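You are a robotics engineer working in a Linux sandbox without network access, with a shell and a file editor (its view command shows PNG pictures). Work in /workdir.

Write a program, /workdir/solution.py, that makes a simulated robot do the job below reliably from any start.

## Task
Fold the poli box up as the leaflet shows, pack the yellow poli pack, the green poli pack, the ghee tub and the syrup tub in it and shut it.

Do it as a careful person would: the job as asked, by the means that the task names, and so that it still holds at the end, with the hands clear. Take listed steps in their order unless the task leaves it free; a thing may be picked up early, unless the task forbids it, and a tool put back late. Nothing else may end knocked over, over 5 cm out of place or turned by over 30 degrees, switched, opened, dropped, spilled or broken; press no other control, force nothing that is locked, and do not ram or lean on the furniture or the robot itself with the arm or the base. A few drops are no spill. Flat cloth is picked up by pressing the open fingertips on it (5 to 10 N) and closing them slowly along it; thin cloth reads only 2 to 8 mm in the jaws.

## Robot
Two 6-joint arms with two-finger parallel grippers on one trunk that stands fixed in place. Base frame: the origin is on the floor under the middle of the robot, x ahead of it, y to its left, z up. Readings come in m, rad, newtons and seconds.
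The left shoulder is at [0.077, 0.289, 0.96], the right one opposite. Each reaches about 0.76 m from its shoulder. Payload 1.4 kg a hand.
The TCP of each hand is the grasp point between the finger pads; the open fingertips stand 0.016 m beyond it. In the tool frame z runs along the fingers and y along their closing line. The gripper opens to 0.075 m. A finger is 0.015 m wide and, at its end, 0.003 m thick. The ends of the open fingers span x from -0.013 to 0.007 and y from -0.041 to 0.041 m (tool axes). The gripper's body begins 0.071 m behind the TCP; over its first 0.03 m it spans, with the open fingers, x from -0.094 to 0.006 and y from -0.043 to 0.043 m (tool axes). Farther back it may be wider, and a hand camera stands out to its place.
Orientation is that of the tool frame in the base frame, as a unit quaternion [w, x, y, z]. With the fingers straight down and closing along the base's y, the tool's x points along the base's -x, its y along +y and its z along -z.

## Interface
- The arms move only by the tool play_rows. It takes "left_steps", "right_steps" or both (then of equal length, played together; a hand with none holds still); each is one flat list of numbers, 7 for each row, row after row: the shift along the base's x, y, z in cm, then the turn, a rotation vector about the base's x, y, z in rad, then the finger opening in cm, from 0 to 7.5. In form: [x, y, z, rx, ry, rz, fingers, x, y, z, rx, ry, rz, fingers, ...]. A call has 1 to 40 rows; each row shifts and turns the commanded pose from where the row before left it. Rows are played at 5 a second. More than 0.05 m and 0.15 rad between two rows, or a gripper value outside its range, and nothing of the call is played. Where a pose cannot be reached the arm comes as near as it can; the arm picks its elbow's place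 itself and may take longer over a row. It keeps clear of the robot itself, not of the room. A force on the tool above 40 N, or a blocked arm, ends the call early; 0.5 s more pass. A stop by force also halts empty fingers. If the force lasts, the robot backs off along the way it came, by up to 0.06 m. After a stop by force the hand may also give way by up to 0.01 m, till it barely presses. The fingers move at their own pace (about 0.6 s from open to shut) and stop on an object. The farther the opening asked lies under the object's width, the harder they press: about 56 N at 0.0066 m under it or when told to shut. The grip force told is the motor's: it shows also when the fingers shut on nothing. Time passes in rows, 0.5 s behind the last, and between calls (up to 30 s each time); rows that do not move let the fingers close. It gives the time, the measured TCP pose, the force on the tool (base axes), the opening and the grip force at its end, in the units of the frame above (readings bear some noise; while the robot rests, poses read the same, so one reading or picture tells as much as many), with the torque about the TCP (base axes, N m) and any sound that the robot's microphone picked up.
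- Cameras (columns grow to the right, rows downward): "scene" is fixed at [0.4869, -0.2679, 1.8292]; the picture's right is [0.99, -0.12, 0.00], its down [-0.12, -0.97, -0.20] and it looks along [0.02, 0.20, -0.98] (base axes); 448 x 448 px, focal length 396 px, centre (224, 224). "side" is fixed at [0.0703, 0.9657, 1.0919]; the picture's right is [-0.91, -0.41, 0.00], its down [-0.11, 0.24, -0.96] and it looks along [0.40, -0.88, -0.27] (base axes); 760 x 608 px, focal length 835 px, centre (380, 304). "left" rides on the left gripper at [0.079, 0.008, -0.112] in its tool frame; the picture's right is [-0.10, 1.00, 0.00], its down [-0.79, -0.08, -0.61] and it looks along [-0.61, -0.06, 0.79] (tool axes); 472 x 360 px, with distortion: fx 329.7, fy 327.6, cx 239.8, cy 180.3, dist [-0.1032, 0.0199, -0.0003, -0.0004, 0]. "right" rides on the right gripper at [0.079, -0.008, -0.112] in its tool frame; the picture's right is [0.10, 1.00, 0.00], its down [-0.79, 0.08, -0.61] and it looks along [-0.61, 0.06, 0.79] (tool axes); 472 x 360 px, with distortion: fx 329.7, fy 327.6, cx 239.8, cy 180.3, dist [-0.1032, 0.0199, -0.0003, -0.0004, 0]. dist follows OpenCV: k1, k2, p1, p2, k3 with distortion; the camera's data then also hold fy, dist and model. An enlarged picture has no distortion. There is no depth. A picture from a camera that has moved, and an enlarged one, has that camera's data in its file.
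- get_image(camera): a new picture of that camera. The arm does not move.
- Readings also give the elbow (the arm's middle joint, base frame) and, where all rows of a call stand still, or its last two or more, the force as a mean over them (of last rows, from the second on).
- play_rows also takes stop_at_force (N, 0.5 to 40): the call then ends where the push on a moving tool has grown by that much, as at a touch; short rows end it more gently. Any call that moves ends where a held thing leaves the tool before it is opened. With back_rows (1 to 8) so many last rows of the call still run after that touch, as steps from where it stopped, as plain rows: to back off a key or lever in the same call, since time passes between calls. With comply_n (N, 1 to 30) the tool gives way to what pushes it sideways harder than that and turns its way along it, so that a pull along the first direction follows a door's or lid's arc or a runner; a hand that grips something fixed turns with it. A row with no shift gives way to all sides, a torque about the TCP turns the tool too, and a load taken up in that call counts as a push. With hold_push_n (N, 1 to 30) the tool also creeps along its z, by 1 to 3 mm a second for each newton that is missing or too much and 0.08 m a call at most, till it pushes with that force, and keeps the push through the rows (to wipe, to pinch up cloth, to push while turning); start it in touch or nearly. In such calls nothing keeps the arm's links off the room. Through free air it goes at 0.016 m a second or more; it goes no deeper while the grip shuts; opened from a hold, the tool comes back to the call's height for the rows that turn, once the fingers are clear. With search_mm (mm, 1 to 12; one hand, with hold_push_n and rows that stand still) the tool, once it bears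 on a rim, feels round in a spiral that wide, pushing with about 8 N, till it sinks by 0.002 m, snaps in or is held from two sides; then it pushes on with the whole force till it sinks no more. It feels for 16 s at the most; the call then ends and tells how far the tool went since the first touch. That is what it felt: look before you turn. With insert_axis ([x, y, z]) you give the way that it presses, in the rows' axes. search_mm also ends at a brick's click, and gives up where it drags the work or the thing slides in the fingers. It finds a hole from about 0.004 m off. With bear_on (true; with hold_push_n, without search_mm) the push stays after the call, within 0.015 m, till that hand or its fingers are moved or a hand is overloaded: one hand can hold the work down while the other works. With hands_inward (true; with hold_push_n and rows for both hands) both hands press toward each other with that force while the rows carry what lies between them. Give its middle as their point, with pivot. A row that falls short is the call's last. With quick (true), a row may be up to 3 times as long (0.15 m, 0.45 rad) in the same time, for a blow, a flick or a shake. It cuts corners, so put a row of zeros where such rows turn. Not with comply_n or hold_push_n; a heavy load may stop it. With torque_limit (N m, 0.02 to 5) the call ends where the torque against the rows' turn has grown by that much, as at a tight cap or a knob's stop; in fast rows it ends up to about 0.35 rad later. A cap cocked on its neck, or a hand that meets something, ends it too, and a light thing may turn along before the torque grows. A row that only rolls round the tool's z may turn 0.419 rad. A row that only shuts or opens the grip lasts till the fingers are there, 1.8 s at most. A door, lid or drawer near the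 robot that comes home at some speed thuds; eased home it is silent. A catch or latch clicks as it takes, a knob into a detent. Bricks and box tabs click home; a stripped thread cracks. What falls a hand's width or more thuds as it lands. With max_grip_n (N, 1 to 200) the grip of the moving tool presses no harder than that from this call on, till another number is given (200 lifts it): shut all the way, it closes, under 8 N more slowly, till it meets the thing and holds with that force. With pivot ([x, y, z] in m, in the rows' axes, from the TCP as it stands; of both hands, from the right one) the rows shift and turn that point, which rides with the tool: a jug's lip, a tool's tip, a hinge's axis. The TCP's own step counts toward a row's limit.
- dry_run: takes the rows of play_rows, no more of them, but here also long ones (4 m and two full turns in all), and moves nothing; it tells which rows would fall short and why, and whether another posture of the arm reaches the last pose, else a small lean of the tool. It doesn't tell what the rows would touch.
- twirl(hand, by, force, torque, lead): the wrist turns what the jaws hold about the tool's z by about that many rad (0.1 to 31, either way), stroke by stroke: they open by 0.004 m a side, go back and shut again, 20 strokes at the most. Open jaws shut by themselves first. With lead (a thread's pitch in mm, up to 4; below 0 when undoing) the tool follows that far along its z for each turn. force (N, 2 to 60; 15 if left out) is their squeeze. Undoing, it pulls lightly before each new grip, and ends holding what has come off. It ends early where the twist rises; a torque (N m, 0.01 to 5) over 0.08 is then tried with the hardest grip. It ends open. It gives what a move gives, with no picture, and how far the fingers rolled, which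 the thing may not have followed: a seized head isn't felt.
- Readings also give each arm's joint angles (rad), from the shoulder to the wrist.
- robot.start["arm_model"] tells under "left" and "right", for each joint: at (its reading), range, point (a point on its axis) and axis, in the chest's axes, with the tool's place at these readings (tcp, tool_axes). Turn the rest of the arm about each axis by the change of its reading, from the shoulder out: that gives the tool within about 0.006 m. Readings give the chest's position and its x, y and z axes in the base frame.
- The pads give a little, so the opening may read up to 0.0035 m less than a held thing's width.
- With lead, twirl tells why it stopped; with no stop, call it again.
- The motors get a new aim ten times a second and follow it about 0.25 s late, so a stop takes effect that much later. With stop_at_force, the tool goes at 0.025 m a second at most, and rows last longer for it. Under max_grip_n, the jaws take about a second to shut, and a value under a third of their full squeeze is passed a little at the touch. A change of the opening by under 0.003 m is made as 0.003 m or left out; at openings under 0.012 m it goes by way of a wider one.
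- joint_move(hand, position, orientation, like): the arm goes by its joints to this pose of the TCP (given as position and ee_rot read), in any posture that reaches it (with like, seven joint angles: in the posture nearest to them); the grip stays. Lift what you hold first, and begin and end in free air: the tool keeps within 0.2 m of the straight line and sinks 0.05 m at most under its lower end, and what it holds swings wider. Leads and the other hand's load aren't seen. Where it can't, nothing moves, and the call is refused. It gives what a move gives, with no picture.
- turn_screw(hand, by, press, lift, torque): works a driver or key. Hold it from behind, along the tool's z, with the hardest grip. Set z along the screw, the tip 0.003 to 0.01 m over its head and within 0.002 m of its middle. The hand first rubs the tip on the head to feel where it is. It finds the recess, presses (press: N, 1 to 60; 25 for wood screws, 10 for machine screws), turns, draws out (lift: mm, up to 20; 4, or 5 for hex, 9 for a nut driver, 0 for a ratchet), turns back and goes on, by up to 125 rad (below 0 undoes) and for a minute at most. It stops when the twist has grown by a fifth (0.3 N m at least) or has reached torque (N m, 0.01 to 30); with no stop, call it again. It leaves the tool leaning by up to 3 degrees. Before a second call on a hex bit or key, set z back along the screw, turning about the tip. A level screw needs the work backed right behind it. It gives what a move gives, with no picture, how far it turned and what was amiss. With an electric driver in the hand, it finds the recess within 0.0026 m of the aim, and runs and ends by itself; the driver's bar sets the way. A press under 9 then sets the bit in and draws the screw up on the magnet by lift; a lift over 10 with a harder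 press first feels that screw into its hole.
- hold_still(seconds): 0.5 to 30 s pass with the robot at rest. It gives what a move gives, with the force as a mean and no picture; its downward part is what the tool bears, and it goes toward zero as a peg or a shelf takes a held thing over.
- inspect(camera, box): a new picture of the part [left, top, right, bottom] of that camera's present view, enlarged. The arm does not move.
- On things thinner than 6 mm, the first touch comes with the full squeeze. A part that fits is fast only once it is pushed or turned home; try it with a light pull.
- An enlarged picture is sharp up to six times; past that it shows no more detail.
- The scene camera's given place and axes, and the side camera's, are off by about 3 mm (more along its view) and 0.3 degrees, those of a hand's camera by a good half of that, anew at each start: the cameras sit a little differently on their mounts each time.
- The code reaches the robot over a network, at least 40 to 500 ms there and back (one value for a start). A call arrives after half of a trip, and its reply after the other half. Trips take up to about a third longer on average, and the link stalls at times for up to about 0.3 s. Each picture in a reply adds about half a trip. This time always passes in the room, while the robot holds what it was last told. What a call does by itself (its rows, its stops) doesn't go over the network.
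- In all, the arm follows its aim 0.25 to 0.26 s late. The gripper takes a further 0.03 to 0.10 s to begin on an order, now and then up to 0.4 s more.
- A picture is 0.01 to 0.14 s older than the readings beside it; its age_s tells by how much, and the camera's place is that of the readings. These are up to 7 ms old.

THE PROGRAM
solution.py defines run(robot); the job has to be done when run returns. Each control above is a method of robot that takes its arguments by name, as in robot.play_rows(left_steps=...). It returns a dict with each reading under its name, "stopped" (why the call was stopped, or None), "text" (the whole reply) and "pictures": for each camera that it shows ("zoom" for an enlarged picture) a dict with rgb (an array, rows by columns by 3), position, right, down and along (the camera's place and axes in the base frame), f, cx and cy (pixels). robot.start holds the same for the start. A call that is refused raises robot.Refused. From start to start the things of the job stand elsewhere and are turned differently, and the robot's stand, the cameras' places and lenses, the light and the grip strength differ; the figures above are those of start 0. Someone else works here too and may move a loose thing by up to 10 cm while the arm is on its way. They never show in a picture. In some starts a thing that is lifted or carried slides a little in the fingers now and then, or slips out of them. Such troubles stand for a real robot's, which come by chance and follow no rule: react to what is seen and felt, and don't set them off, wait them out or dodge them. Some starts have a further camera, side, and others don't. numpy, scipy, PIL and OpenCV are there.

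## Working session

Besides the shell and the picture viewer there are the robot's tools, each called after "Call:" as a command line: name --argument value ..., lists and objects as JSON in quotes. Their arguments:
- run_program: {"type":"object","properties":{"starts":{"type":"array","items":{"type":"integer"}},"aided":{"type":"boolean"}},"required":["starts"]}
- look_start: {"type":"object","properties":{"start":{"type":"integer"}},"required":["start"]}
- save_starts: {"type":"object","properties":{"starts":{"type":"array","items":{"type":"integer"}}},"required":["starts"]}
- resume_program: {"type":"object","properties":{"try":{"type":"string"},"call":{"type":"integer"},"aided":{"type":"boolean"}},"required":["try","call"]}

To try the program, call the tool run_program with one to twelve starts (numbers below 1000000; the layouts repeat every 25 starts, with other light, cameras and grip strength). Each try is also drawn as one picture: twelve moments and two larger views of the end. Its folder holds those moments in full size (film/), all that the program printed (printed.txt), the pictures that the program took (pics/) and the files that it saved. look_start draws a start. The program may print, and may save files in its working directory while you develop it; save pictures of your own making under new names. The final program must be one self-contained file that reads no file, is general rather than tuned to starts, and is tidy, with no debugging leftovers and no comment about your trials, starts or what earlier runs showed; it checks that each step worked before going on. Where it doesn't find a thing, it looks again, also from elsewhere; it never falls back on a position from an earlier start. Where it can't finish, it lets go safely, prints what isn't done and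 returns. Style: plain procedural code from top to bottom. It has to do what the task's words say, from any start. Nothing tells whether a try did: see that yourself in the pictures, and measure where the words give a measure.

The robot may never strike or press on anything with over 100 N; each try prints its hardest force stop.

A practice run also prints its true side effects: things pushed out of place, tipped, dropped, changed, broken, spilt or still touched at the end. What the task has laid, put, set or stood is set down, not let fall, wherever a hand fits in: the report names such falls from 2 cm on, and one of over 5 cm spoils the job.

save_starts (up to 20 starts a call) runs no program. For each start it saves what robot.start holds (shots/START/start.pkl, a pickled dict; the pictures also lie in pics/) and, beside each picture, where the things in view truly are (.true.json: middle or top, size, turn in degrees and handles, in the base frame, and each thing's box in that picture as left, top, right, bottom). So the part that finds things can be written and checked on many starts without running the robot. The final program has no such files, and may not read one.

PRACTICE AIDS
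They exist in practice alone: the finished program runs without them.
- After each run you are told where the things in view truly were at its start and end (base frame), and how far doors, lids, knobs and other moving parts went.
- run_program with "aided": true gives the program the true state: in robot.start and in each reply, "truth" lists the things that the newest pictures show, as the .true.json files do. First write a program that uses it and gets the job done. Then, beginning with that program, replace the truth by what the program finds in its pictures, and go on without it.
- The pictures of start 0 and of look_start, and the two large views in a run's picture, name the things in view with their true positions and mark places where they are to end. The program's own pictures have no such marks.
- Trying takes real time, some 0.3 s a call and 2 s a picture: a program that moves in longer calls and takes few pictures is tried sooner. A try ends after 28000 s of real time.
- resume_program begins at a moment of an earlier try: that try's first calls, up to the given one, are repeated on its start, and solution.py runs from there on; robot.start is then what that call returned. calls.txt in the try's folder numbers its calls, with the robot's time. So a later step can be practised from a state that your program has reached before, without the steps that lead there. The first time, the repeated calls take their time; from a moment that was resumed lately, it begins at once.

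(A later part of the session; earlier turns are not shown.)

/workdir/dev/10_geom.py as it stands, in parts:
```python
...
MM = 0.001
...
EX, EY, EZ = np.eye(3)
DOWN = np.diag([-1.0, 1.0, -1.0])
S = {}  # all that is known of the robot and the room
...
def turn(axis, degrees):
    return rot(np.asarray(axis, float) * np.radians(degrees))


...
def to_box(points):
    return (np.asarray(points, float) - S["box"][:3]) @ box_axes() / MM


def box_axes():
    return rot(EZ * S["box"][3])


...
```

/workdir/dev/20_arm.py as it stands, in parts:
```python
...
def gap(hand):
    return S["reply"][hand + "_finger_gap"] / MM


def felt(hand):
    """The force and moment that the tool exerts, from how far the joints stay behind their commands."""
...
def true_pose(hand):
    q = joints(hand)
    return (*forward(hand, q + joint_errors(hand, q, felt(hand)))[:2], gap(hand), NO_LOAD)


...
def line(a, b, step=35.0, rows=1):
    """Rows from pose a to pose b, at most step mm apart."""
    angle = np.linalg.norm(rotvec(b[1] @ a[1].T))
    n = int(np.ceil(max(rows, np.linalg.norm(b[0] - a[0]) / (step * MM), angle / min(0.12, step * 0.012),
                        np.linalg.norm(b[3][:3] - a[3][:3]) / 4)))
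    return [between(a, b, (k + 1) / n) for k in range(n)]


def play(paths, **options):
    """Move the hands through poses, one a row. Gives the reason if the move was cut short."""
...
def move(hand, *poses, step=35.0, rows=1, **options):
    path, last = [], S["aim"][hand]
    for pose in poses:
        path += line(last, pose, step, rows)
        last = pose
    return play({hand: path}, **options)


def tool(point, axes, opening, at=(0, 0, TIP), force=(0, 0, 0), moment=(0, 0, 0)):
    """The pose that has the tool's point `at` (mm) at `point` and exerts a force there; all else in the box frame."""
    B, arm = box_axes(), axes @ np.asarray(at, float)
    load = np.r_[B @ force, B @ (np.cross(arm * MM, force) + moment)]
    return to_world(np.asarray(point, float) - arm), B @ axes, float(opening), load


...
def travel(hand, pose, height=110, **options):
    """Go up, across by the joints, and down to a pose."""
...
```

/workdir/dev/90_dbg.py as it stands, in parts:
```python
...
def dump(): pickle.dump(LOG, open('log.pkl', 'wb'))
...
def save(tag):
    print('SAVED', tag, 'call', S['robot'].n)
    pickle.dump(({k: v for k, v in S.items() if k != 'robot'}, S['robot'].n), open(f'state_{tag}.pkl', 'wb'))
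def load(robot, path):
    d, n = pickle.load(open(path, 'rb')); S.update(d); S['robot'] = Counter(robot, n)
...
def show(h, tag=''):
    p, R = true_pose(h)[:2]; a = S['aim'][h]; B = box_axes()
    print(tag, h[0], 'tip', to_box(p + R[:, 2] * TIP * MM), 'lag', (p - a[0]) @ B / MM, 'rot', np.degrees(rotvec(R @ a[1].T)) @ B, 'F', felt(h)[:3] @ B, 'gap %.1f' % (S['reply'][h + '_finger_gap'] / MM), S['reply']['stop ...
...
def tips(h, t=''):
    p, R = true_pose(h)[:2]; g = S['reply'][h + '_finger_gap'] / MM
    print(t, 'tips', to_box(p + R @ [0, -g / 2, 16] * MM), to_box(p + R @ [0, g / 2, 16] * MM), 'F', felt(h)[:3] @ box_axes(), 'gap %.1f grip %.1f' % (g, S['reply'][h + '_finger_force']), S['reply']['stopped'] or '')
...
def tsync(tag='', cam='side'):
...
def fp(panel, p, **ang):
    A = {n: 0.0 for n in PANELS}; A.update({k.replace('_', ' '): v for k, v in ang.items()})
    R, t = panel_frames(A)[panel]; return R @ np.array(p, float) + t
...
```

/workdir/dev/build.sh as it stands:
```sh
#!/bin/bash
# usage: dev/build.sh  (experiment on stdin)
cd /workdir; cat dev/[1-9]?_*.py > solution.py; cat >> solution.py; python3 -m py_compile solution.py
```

View /workdir/tmp/a.png

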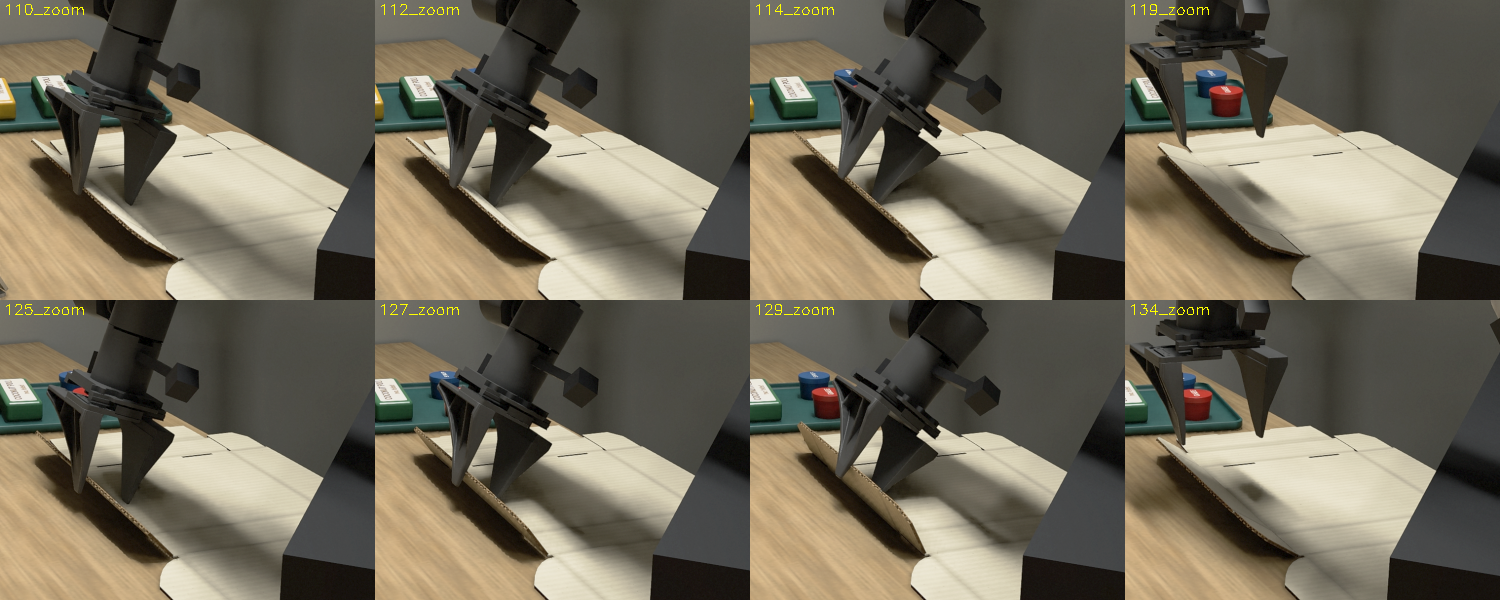

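```bash
cd /workdir
cat > /tmp/e.py <<'E'
def run(robot):
    load(robot,'/workdir/runs/020_start0/state_cal.pkl')
    h='left'; tsync(); Y=20
    A=turn(EY,-30)@DOWN
    H=lambda z,f=(0,0,0): tool((-25,Y,z),A,0,force=f)
    def W(a,N,T=0,lean=0,r=48.1,dz=0,down=0,g=20):
        B=turn(EY,-lean)@turn(EZ,-90)@DOWN; M=turn(EY,-a)
        return tool(fp('right side',(91.5+r,Y,dz),right_side=a),B,g,(0,g/2,16),M@np.array([-N,0,T])-EZ*down)
    def both(*ws,step=4):
        L=[];R=[]; a=S['aim'][h]; b=S['aim']['right']
        for w in ws:
            f=w[3][:3]@box_axes(); hp=H(3,(-f[0],0,-16)); l=line(a,w,step,2); L+=l; R+=line(b,hp,100,len(l))[:len(l)]; a=w; b=R[-1]
        return play({h:L,'right':R})
    travel('right',H(12)); move('right',H(3),H(3,(0,0,-16)),step=4); show('right'); tsync()
    for N,lean,follow in ((6,0,0),(9,0,0),(9,0,1),(12,-4,1)):
        travel(h,W(0,0,0,lean,56,10),60)
        both(W(0,0,0,lean,56),W(0,0,0,lean,55,0,3),W(0,2,0,lean,48,0,3),W(0,N,0,lean,48,0,3)); tips(h,'push'); tsync()
        both(W(0,N,2,lean),W(8,N,2.5,lean+8*follow),W(16,N,3,lean+16*follow),step=3); tips(h,16); r=tsync()
        if r.get('right side',0)>8:
            both(W(24,N,3,lean+16*follow),W(35,N*.8,3.5,lean+16*follow),W(50,N*.5,4,lean+16*follow),step=3); tips(h,50); r=tsync()
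            both(W(50,0,0,lean+16*follow),W(20,0,0,0,60)); r=tsync('rest'); break
        both(W(16,0,0,lean,40,10),W(0,0,0,lean,56,25)); tsync('rest')
    show('right'); save('s'); dump()
E
dev/build.sh < /tmp/e.py
```

```text
(no output)
```

Call:
resume_program --try "020_start0" --call 30 --aided true

```text
start 0: the program ran to its end; ended at 169 s after 32 calls; force stops 1, the hardest at 40 N; side effects: poli box is still touched; picture: runs/025_start0/film.png
truly, at the start (base frame, m): poli box middle [0.373, 0.09, 0.741], turned 49.0 degrees; poli pack middle [0.678, -0.099, 0.757], turned -55.0 degrees; poli box inside top [0.372, 0.091, 0.743], turned 49.0 degrees; poli pack middle [0.612, -0.145, 0.757], turned -55.0 degrees; ghee tub middle [0.516, -0.156, 0.759], turned -55.0 degrees; syrup tub middle [0.568, -0.23, 0.759], turned -55.0 degrees; poli box back wall middle [0.282, 0.17, 0.741], turned to -0.0 degrees (shut 90.0, open 0.0); poli box left side middle [0.297, 0.003, 0.741], turned to 0.0 degrees (shut 90.0, open 0.0); poli box left back ear middle [0.207, 0.082, 0.741], turned to 0.0 degrees (shut 90.0, open 0.0); poli box right side middle [0.449, 0.178, 0.741], turned to 0.0 degrees (shut 90.0, open 0.0); poli box right back ear middle [0.358, 0.256, 0.741], turned to 0.0 degrees (shut 90.0, open 0.0); poli box front wall middle [0.464, 0.011, 0.741], turned to -0.0 degrees (shut 90.0, open 0.0); poli box left front ear middle [0.39, -0.077, 0.741], turned to -0.0 degrees (shut 90.0, open 0.0); poli box lid middle [0.195, 0.245, 0.741], turned to 0.0 degrees (shut 90.0, open 0.0); poli box wall top middle [0.485, -0.007, 0.741], turned to -0.0 degrees (shut 90.0, open 0.0); poli box left lid wing middle [0.123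, 0.168, 0.741], turned to 0.0 degrees (shut 90.0, open 0.0)
truly, at the end (base frame, m): poli box middle [0.342, 0.059, 0.741], turned 48.0 degrees; poli pack middle [0.678, -0.099, 0.757], turned -55.0 degrees; poli box inside top [0.341, 0.06, 0.743], turned 48.0 degrees; poli pack middle [0.612, -0.145, 0.757], turned -55.0 degrees; ghee tub middle [0.516, -0.156, 0.759], turned -55.0 degrees; syrup tub middle [0.568, -0.23, 0.759], turned -55.0 degrees; poli box right side middle [0.42, 0.144, 0.742], turned to 0.1 degrees (shut 90.0, open 0.0); poli box back wall middle [0.253, 0.14, 0.741], turned to 0.0 degrees (shut 90.0, open 0.0); poli box right back ear middle [0.331, 0.225, 0.742], turned to 0.4 degrees (shut 90.0, open 0.0); poli box left side middle [0.264, -0.027, 0.742], turned to 0.3 degrees (shut 90.0, open 0.0); poli box front wall middle [0.431, -0.023, 0.742], turned to 0.2 degrees (shut 90.0, open 0.0); poli box right front ear middle [0.511, 0.061, 0.742], turned to 0.3 degrees (shut 90.0, open 0.0); poli box wall top middle [0.452, -0.041, 0.742], turned to -0.0 degrees (shut 90.0, open 0.0); poli box left back ear middle [0.176, 0.055, 0.742], turned to 0.3 degrees (shut 90.0, open 0.0); poli box inner wall middle [0.472, -0.059, 0.742], turned to -0.0 degrees (shut 90.0, open 0.0); poli box left front ear middle [0.355, -0.109, 0.742], turned to 0.3 degrees (shut 90.0, open 0.0)
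truly, parts that move: poli box back wall turns from 90 (shut) to 0 (open) degrees: -0 at the start, -0 to 0.1 on the way, 0 at the end; poli box left side turns from 90 (shut) to 0 (open) degrees: 0 at the start, 0 to 0.3 on the way, 0.3 at the end; poli box left back ear turns from 90 (shut) to 0 (open) degrees: 0 at the start, 0 to 0.3 on the way, 0.3 at the end; poli box right side turns from 90 (shut) to 0 (open) degrees: 0 at the start, 0 to 0.1 on the way, 0.1 at the end; poli box right back ear turns from 90 (shut) to 0 (open) degrees: 0 at the start, 0 to 0.4 on the way, 0.4 at the end; poli box front wall turns from 90 (shut) to 0 (open) degrees: -0 at the start, -0 to 0.2 on the way, 0.2 at the end; poli box left front ear turns from 90 (shut) to 0 (open) degrees: -0 at the start, -0 to 0.3 on the way, 0.3 at the end; poli box lid turns from 90 (shut) to 0 (open) degrees: 0 at the start, 0 to 0 on the way, 0 at the end
 #31  
 r tip [-23.5  23.9   7. ] lag [1.4 3.9 4. ] rot [ 0.3 -0.4  0.2] F [  1.4  -1.2 -17.7] gap 0.0  
 #34  
push tips [118.1  18.5   3.1] [138.8  18.5   3. ] F [-4.4 -3.4 -4.5] gap 20.7 grip 0.9 
 #37  
16 tips [78.9 29.3 14.7] [99.2 29.6 12. ] F [-0.7  1.6  0.6] gap 20.4 grip 0.1 
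 #39  
rest #41  
push tips [118.1  18.9   3.2] [138.8  19.    3.1] F [-9.6  2.1 -4.3] gap 20.7 grip 1.9 
 #44  
16 tips [59.4 36.7 15.4] [79.4 37.  11.2] F [-0.6  1.2  0.2] gap 20.4 grip 0.1 
 #46  ('moved', [11.0, 15.0, 0.0], 'tilt', 0)
rest #48  
push tips [96.9 18.6  4.8] [117.5  18.5   3.4] F [-3.  -2.3 -5.4] gap 20.7 grip 2.0 
 #51  
16 tips [70.8 32.6  3.8] [91.1 32.2  6.1] F [-0.3 -0.3 -1.9] gap 20.4 grip 0.0 
 #53  ('moved', [5.0, 6.0, 1.0], 'tilt', 0)
rest #55  
short: ['row 10 (right hand): the force on the tool passed its limit at 40 N (the readings are from after the stop); the commanded pose is now the measured one']
push tips [117.9  19.    3.4] [138.2  18.9   1.9] F [ 0.1 -0.6 -0. ] gap 20.4 grip 0.0 stopped in row 10 (right hand): the force on the tool passed its limit at 40 N (the readings are from after the stop); the commanded pose is now the measured one
 #58  
16 tips [54.4 27.4  3.8] [74.8 27.2  3.7] F [-1.6  4.2 -1.3] gap 20.4 grip 0.3 
 #60  ('moved', [-25.0, -25.0, 0.0], 'tilt', 0)
short: ['stopped in row 17 (right hand): the arm was blocked (hand on something outside); the commanded pose is now the measured one']
rest #62  ('moved', [-24.0, -29.0, -1.0], 'tilt', 0)
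 r tip [38.9 20.6  9.7] lag [0. 0. 0.] rot [0. 0. 0.] F [-0.6  0.  -0. ] gap 0.0 stopped in row 17 (right hand): the arm was blocked (hand on something outside); the commanded pose is now the measured one 
SAVED s call 62
```

```bash
cd /workdir; sed -i 's/down=0,g=20/down=0,g=75/; s/((6,0,0),(9,0,0),(9,0,1),(12,-4,1))/((6,-4,0),(6,-4,1),(9,-4,0),(9,-4,1))/; s/-16)/-14)/g; s/tool((-25,Y,z)/tool((-35,Y,z+3.5)/' /tmp/e.py; dev/build.sh < /tmp/e.py
```

```text
(no output)
```

Call:
resume_program --try "020_start0" --call 30 --aided true

```text
start 0: the program ran to its end; ended at 132 s after 13 calls; force stops 0; side effects: poli box is still touched; picture: runs/026_start0/film.png
truly, at the start (base frame, m): poli box middle [0.373, 0.09, 0.741], turned 49.0 degrees; poli pack middle [0.678, -0.099, 0.757], turned -55.0 degrees; poli box inside top [0.372, 0.091, 0.743], turned 49.0 degrees; poli pack middle [0.612, -0.145, 0.757], turned -55.0 degrees; ghee tub middle [0.516, -0.156, 0.759], turned -55.0 degrees; syrup tub middle [0.568, -0.23, 0.759], turned -55.0 degrees; poli box back wall middle [0.282, 0.17, 0.741], turned to -0.0 degrees (shut 90.0, open 0.0); poli box left side middle [0.297, 0.003, 0.741], turned to 0.0 degrees (shut 90.0, open 0.0); poli box left back ear middle [0.207, 0.082, 0.741], turned to 0.0 degrees (shut 90.0, open 0.0); poli box right side middle [0.449, 0.178, 0.741], turned to 0.0 degrees (shut 90.0, open 0.0); poli box right back ear middle [0.358, 0.256, 0.741], turned to 0.0 degrees (shut 90.0, open 0.0); poli box front wall middle [0.464, 0.011, 0.741], turned to -0.0 degrees (shut 90.0, open 0.0); poli box left front ear middle [0.39, -0.077, 0.741], turned to -0.0 degrees (shut 90.0, open 0.0); poli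 box lid middle [0.195, 0.245, 0.741], turned to 0.0 degrees (shut 90.0, open 0.0); poli box wall top middle [0.485, -0.007, 0.741], turned to -0.0 degrees (shut 90.0, open 0.0); poli box left lid wing middle [0.123, 0.168, 0.741], turned to 0.0 degrees (shut 90.0, open 0.0)
truly, at the end (base frame, m): poli box middle [0.373, 0.09, 0.741], turned 49.0 degrees; poli pack middle [0.678, -0.099, 0.757], turned -55.0 degrees; poli box inside top [0.372, 0.092, 0.743], turned 49.0 degrees; poli pack middle [0.612, -0.145, 0.757], turned -55.0 degrees; ghee tub middle [0.516, -0.156, 0.759], turned -55.0 degrees; syrup tub middle [0.568, -0.23, 0.759], turned -55.0 degrees; poli box right side middle [0.449, 0.178, 0.742], turned to 0.0 degrees (shut 90.0, open 0.0); poli box left side middle [0.298, 0.003, 0.742], turned to 0.1 degrees (shut 90.0, open 0.0); poli box right back ear middle [0.359, 0.256, 0.742], turned to 0.0 degrees (shut 90.0, open 0.0); poli box back wall middle [0.282, 0.17, 0.741], turned to 0.0 degrees (shut 90.0, open 0.0); poli box left back ear middle [0.207, 0.082, 0.742], turned to 0.0 degrees (shut 90.0, open 0.0); poli box right front ear middle [0.542, 0.097, 0.742], turned to 0.0 degrees (shut 90.0, open 0.0); poli box front wall middle [0.465, 0.011, 0.742], turned to 0.0 degrees (shut 90.0, open 0.0); poli box left front ear middle [0.39, -0.077, 0.742], turned to -0.0 degrees (shut 90.0, open 0.0); poli box wall top middle [0.485, -0.007, 0.742], turned to -0.0 degrees (shut 90.0, open 0.0); poli box inner wall middle [0.506, -0.024, 0.742], turned to -0.0 degrees (shut 90.0, open 0.0)
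truly, parts that move: poli box back wall turns from 90 (shut) to 0 (open) degrees: -0 at the start, -0 to -0 on the way, 0 at the end; poli box left side turns from 90 (shut) to 0 (open) degrees: 0 at the start, 0 to 0.1 on the way, 0.1 at the end; poli box left back ear turns from 90 (shut) to 0 (open) degrees: 0 at the start, 0 to 0 on the way, 0 at the end; poli box right side turns from 90 (shut) to 0 (open) degrees: 0 at the start, 0 to 9.7 on the way, 0 at the end; poli box right back ear turns from 90 (shut) to 0 (open) degrees: 0 at the start, 0 to 0 on the way, 0 at the end; poli box front wall turns from 90 (shut) to 0 (open) degrees: -0 at the start, -0 to -0 on the way, 0 at the end; poli box left front ear turns from 90 (shut) to 0 (open) degrees: -0 at the start, -0 to -0 on the way, -0 at the end; poli box lid turns from 90 (shut) to 0 (open) degrees: 0 at the start, 0 to 0 on the way, 0 at the end
 #31  
 r tip [-35.6  22.9   6.5] lag [-0.6  2.8 -0. ] rot [ 0.4  0.  -0.1] F [  0.8  -0.9 -14.1] gap 0.0  
 #34  
push tips [63.8 17.7  6.8] [138.7  17.9   0.9] F [-7.   1.9 -3.4] gap 75.1 grip 0.0 
 #37  
16 tips [63.3 17.4 14.8] [138.2  17.2   9.5] F [-7.7  2.9  3. ] gap 75.1 grip 0.4 
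 #39 RS=10 
50 tips [17.  26.  47.4] [90.9 26.6 33.7] F [-0.   1.6  0.2] gap 75.1 grip 0.1 
 #41  
rest #43  
 r tip [-35.6  23.1   6.4] lag [-0.6  3.  -0. ] rot [0.4 0.  0.1] F [  0.8  -0.8 -14.1] gap 0.0  
SAVED s call 43
```

```bash
cd /workdir; cat > /tmp/e.py <<'E'
def run(robot):
    load(robot,'/workdir/runs/024_start0/state_s.pkl')
    h='left'; tsync(); Y=30
    A=turn(EY,-35)@DOWN
    H=lambda z,f=(0,0,0): tool((-70,Y-20,z+4),A,0,force=f)
    def W(a,f=(0,0,0),back=0):
        g=np.interp(a,[30,90],[50,20]); B=turn(EZ,-90)@DOWN
        p=fp('right side',(139.6,Y,0),right_side=a)-10*EZ if a<90 else fp('right side',(129.6,Y,0),right_side=a)
        return tool(p+back*EX,B,g,(0,g/2,16),f)
    def both(*ws,step=4):
        L=[];R=[]; a=S['aim'][h]; b=S['aim']['right']
        for w in ws:
            f=w[3][:3]@box_axes(); hp=H(3,(-f[0]*.7,0,-12)); l=line(a,w,step,2); L+=l; R+=line(b,hp,100,len(l))[:len(l)]; a=w; b=R[-1]
        return play({h:L,'right':R})
    travel(h,W(33,back=10),80)
    travel('right',H(12)); move('right',H(3),H(3,(0,0,-12)),step=4); show('right'); tsync()
    T=0.1
    for a in (40,50,60,75,90,105,120,135,150,165,175):
        n=turn(EY,-a)@EZ; r=0.048 if a<90 else 0.038
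        both(W(a,n*T/r)); q=tsync(); th=q.get('right side',a)
        p,R=true_pose(h)[:2]; tip=to_box(p+R@[0,gap(h)/2,16]*MM); f=felt(h)[:3]@box_axes()
        c=(fp('right side',(139.6,Y,0),right_side=th) if th<90 else tip)-[91.5,0,1.5]
        T=(c[0]*f[2]-c[2]*f[0])*MM; print('    ',a,tip,f,'T %.2f'%T); T=float(np.clip(T,0,0.6))
    both(W(150),W(120),W(90),W(70,back=10)); tsync('rest')
    move('right',H(3),H(30)); save('s'); dump()
E
dev/build.sh < /tmp/e.py
```

```text
(no output)
```

Call:
resume_program --try "024_start0" --call 104 --aided true

```text
start 0: the program ran to its end; ended at 275 s after 30 calls; force stops 0; side effects: poli box right side is still touched; picture: runs/027_start0/film.png
truly, at the start (base frame, m): poli box middle [0.373, 0.09, 0.741], turned 49.0 degrees; poli pack middle [0.678, -0.099, 0.757], turned -55.0 degrees; poli box inside top [0.372, 0.091, 0.743], turned 49.0 degrees; poli pack middle [0.612, -0.145, 0.757], turned -55.0 degrees; ghee tub middle [0.516, -0.156, 0.759], turned -55.0 degrees; syrup tub middle [0.568, -0.23, 0.759], turned -55.0 degrees; poli box back wall middle [0.282, 0.17, 0.741], turned to -0.0 degrees (shut 90.0, open 0.0); poli box left side middle [0.297, 0.003, 0.741], turned to 0.0 degrees (shut 90.0, open 0.0); poli box left back ear middle [0.207, 0.082, 0.741], turned to 0.0 degrees (shut 90.0, open 0.0); poli box right side middle [0.449, 0.178, 0.741], turned to 0.0 degrees (shut 90.0, open 0.0); poli box right back ear middle [0.358, 0.256, 0.741], turned to 0.0 degrees (shut 90.0, open 0.0); poli box front wall middle [0.464, 0.011, 0.741], turned to -0.0 degrees (shut 90.0, open 0.0); poli box left front ear middle [0.39, -0.077, 0.741], turned to -0.0 degrees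 (shut 90.0, open 0.0); poli box lid middle [0.195, 0.245, 0.741], turned to 0.0 degrees (shut 90.0, open 0.0); poli box wall top middle [0.485, -0.007, 0.741], turned to -0.0 degrees (shut 90.0, open 0.0); poli box left lid wing middle [0.123, 0.168, 0.741], turned to 0.0 degrees (shut 90.0, open 0.0)
truly, at the end (base frame, m): poli box middle [0.273, 0.002, 0.741], turned 39.0 degrees; poli pack middle [0.678, -0.099, 0.757], turned -55.0 degrees; poli box inside top [0.272, 0.004, 0.743], turned 39.0 degrees; poli pack middle [0.612, -0.145, 0.757], turned -55.0 degrees; ghee tub middle [0.516, -0.156, 0.759], turned -55.0 degrees; syrup tub middle [0.568, -0.23, 0.759], turned -55.0 degrees; poli box right side middle [0.361, 0.074, 0.752], turned to 26.0 degrees (shut 90.0, open 0.0); poli box right back ear middle [0.285, 0.167, 0.752], turned to 0.0 degrees (shut 90.0, open 0.0); poli box left side middle [0.183, -0.07, 0.742], turned to 0.1 degrees (shut 90.0, open 0.0); poli box back wall middle [0.197, 0.096, 0.741], turned to 0.0 degrees (shut 90.0, open 0.0); poli box front wall middle [0.349, -0.092, 0.742], turned to 0.2 degrees (shut 90.0, open 0.0); poli box right front ear middle [0.438, -0.022, 0.752], turned to -0.0 degrees (shut 90.0, open 0.0); poli box left back ear middle [0.107, 0.023, 0.742], turned to -0.1 degrees (shut 90.0, open 0.0); poli box left front ear middle [0.26, -0.165, 0.742], turned to 0.2 degrees (shut 90.0, open 0.0); poli box wall top middle [0.366, -0.113, 0.742], turned to -0.0 degrees (shut 90.0, open 0.0); poli box inner wall middle [0.383, -0.134, 0.742], turned to -0.0 degrees (shut 90.0, open 0.0)
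truly, parts that move: poli box back wall turns from 90 (shut) to 0 (open) degrees: -0 at the start, -0 to 0.1 on the way, 0 at the end; poli box left side turns from 90 (shut) to 0 (open) degrees: 0 at the start, 0 to 0.2 on the way, 0.1 at the end; poli box left back ear turns from 90 (shut) to 0 (open) degrees: 0 at the start, -0.1 to 0.2 on the way, -0.1 at the end; poli box right side turns from 90 (shut) to 0 (open) degrees: 0 at the start, 0 to 64.6 on the way, 26 at the end; poli box right back ear turns from 90 (shut) to 0 (open) degrees: 0 at the start, 0 to 0.1 on the way, 0 at the end; poli box front wall turns from 90 (shut) to 0 (open) degrees: -0 at the start, -0 to 0.7 on the way, 0.2 at the end; poli box left front ear turns from 90 (shut) to 0 (open) degrees: -0 at the start, -0 to 0.3 on the way, 0.2 at the end; poli box lid turns from 90 (shut) to 0 (open) degrees: 0 at the start, -0.1 to 0 on the way, -0 at the end
] T 0.59
short: ["right hand out of reach, approached as far as the arm can: row 1 (row 1: the arm would meet the robot's body; short by 0.02 m and 0.017 rad)"]
 #115 RS=33 ('moved', [-9.0, -7.0, 0.0], 'tilt', 0)
     60 [134.4  28.3  24.3] [-22.   13.    9.6] T 0.94
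short: ["right hand out of reach, approached as far as the arm can: row 1 (row 1: the arm would meet the robot's body; short by 0.016 m and 0.017 rad)"]
 #117 RS=33 ('moved', [-7.0, -5.0, -1.0], 'tilt', 0)
     75 [135.2  29.2  25.2] [-36.   22.5   9.3] T 1.28
short: ["right hand out of reach, approached as far as the arm can: row 1 (row 1: the arm would meet the robot's body; short by 0.014 m and 0.017 rad)"]
 #119 RS=32 ('moved', [-9.0, -6.0, 0.0], 'tilt', 0)
     90 [137.4  28.4  25.3] [-47.4  24.2   7.5] T 1.48
short: ["right hand out of reach, approached as far as the arm can: row 1 (row 1: the arm would meet the robot's body; short by 0.012 m and 0.017 rad)"]
 #121 RS=33 ('moved', [-4.0, -3.0, -1.0], 'tilt', 0)
     105 [136.9  30.2  25.8] [-61.   30.    3.3] T 1.64
short: ["right hand out of reach, approached as far as the arm can: row 1 (row 1: the arm would meet the robot's body; short by 0.02 m and 0.017 rad)"]
 #123 RS=32 
     120 [136.2  28.9  24.2] [-64.7  27.9  -1. ] T 1.53
short: ["right hand out of reach, approached as far as the arm can: row 1 (row 1: the arm would meet the robot's body; short by 0.022 m and 0.017 rad)"]
 #125 RS=31 
     135 [136.   29.5  21.5] [-66.   23.7  -5.5] T 1.33
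short: ["right hand out of reach, approached as far as the arm can: row 1 (row 1: the arm would meet the robot's body; short by 0.026 m and 0.017 rad)"]
 #127 RS=30 
     150 [135.4  29.9  18. ] [-64.3  20.6  -9.8] T 1.07
short: ["right hand out of reach, approached as far as the arm can: row 1 (row 1: the arm would meet the robot's body; short by 0.033 m and 0.035 rad)"]
 #129 RS=29 
     165 [135.4  31.   17.3] [-62.7  19.8 -15.6] T 0.69
short: ["right hand out of reach, approached as far as the arm can: row 1 (row 1: the arm would meet the robot's body; short by 0.035 m and 0.052 rad)"]
 #131 RS=25 
     175 [136.6  31.2  15.7] [-60.1  17.7 -18.6] T 0.32
short: ["right hand out of reach, approached as far as the arm can: row 1 (row 1: the arm would meet the robot's body; short by 0.031 m and 0.052 rad)"]
rest #133 RS=26 
short: ["right hand out of reach, approached as far as the arm can: row 1 (row 1: the arm would meet the robot's body; short by 0.028 m and 0.017 rad)"]
SAVED s call 134
```

```bash
cd /workdir; ls dev; wc -l dev/*
```

```text
10_geom.py
20_arm.py
30_see.py
40_cal.py
50_fold.py
90_dbg.py
base0.py
build.sh
kin.py
outline.py
  135 dev/10_geom.py
  215 dev/20_arm.py
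  136 dev/30_see.py
  128 dev/40_cal.py
   15 dev/50_fold.py
   72 dev/90_dbg.py
   41 dev/base0.py
    3 dev/build.sh
   20 dev/kin.py
    2 dev/outline.py
  767 total
```

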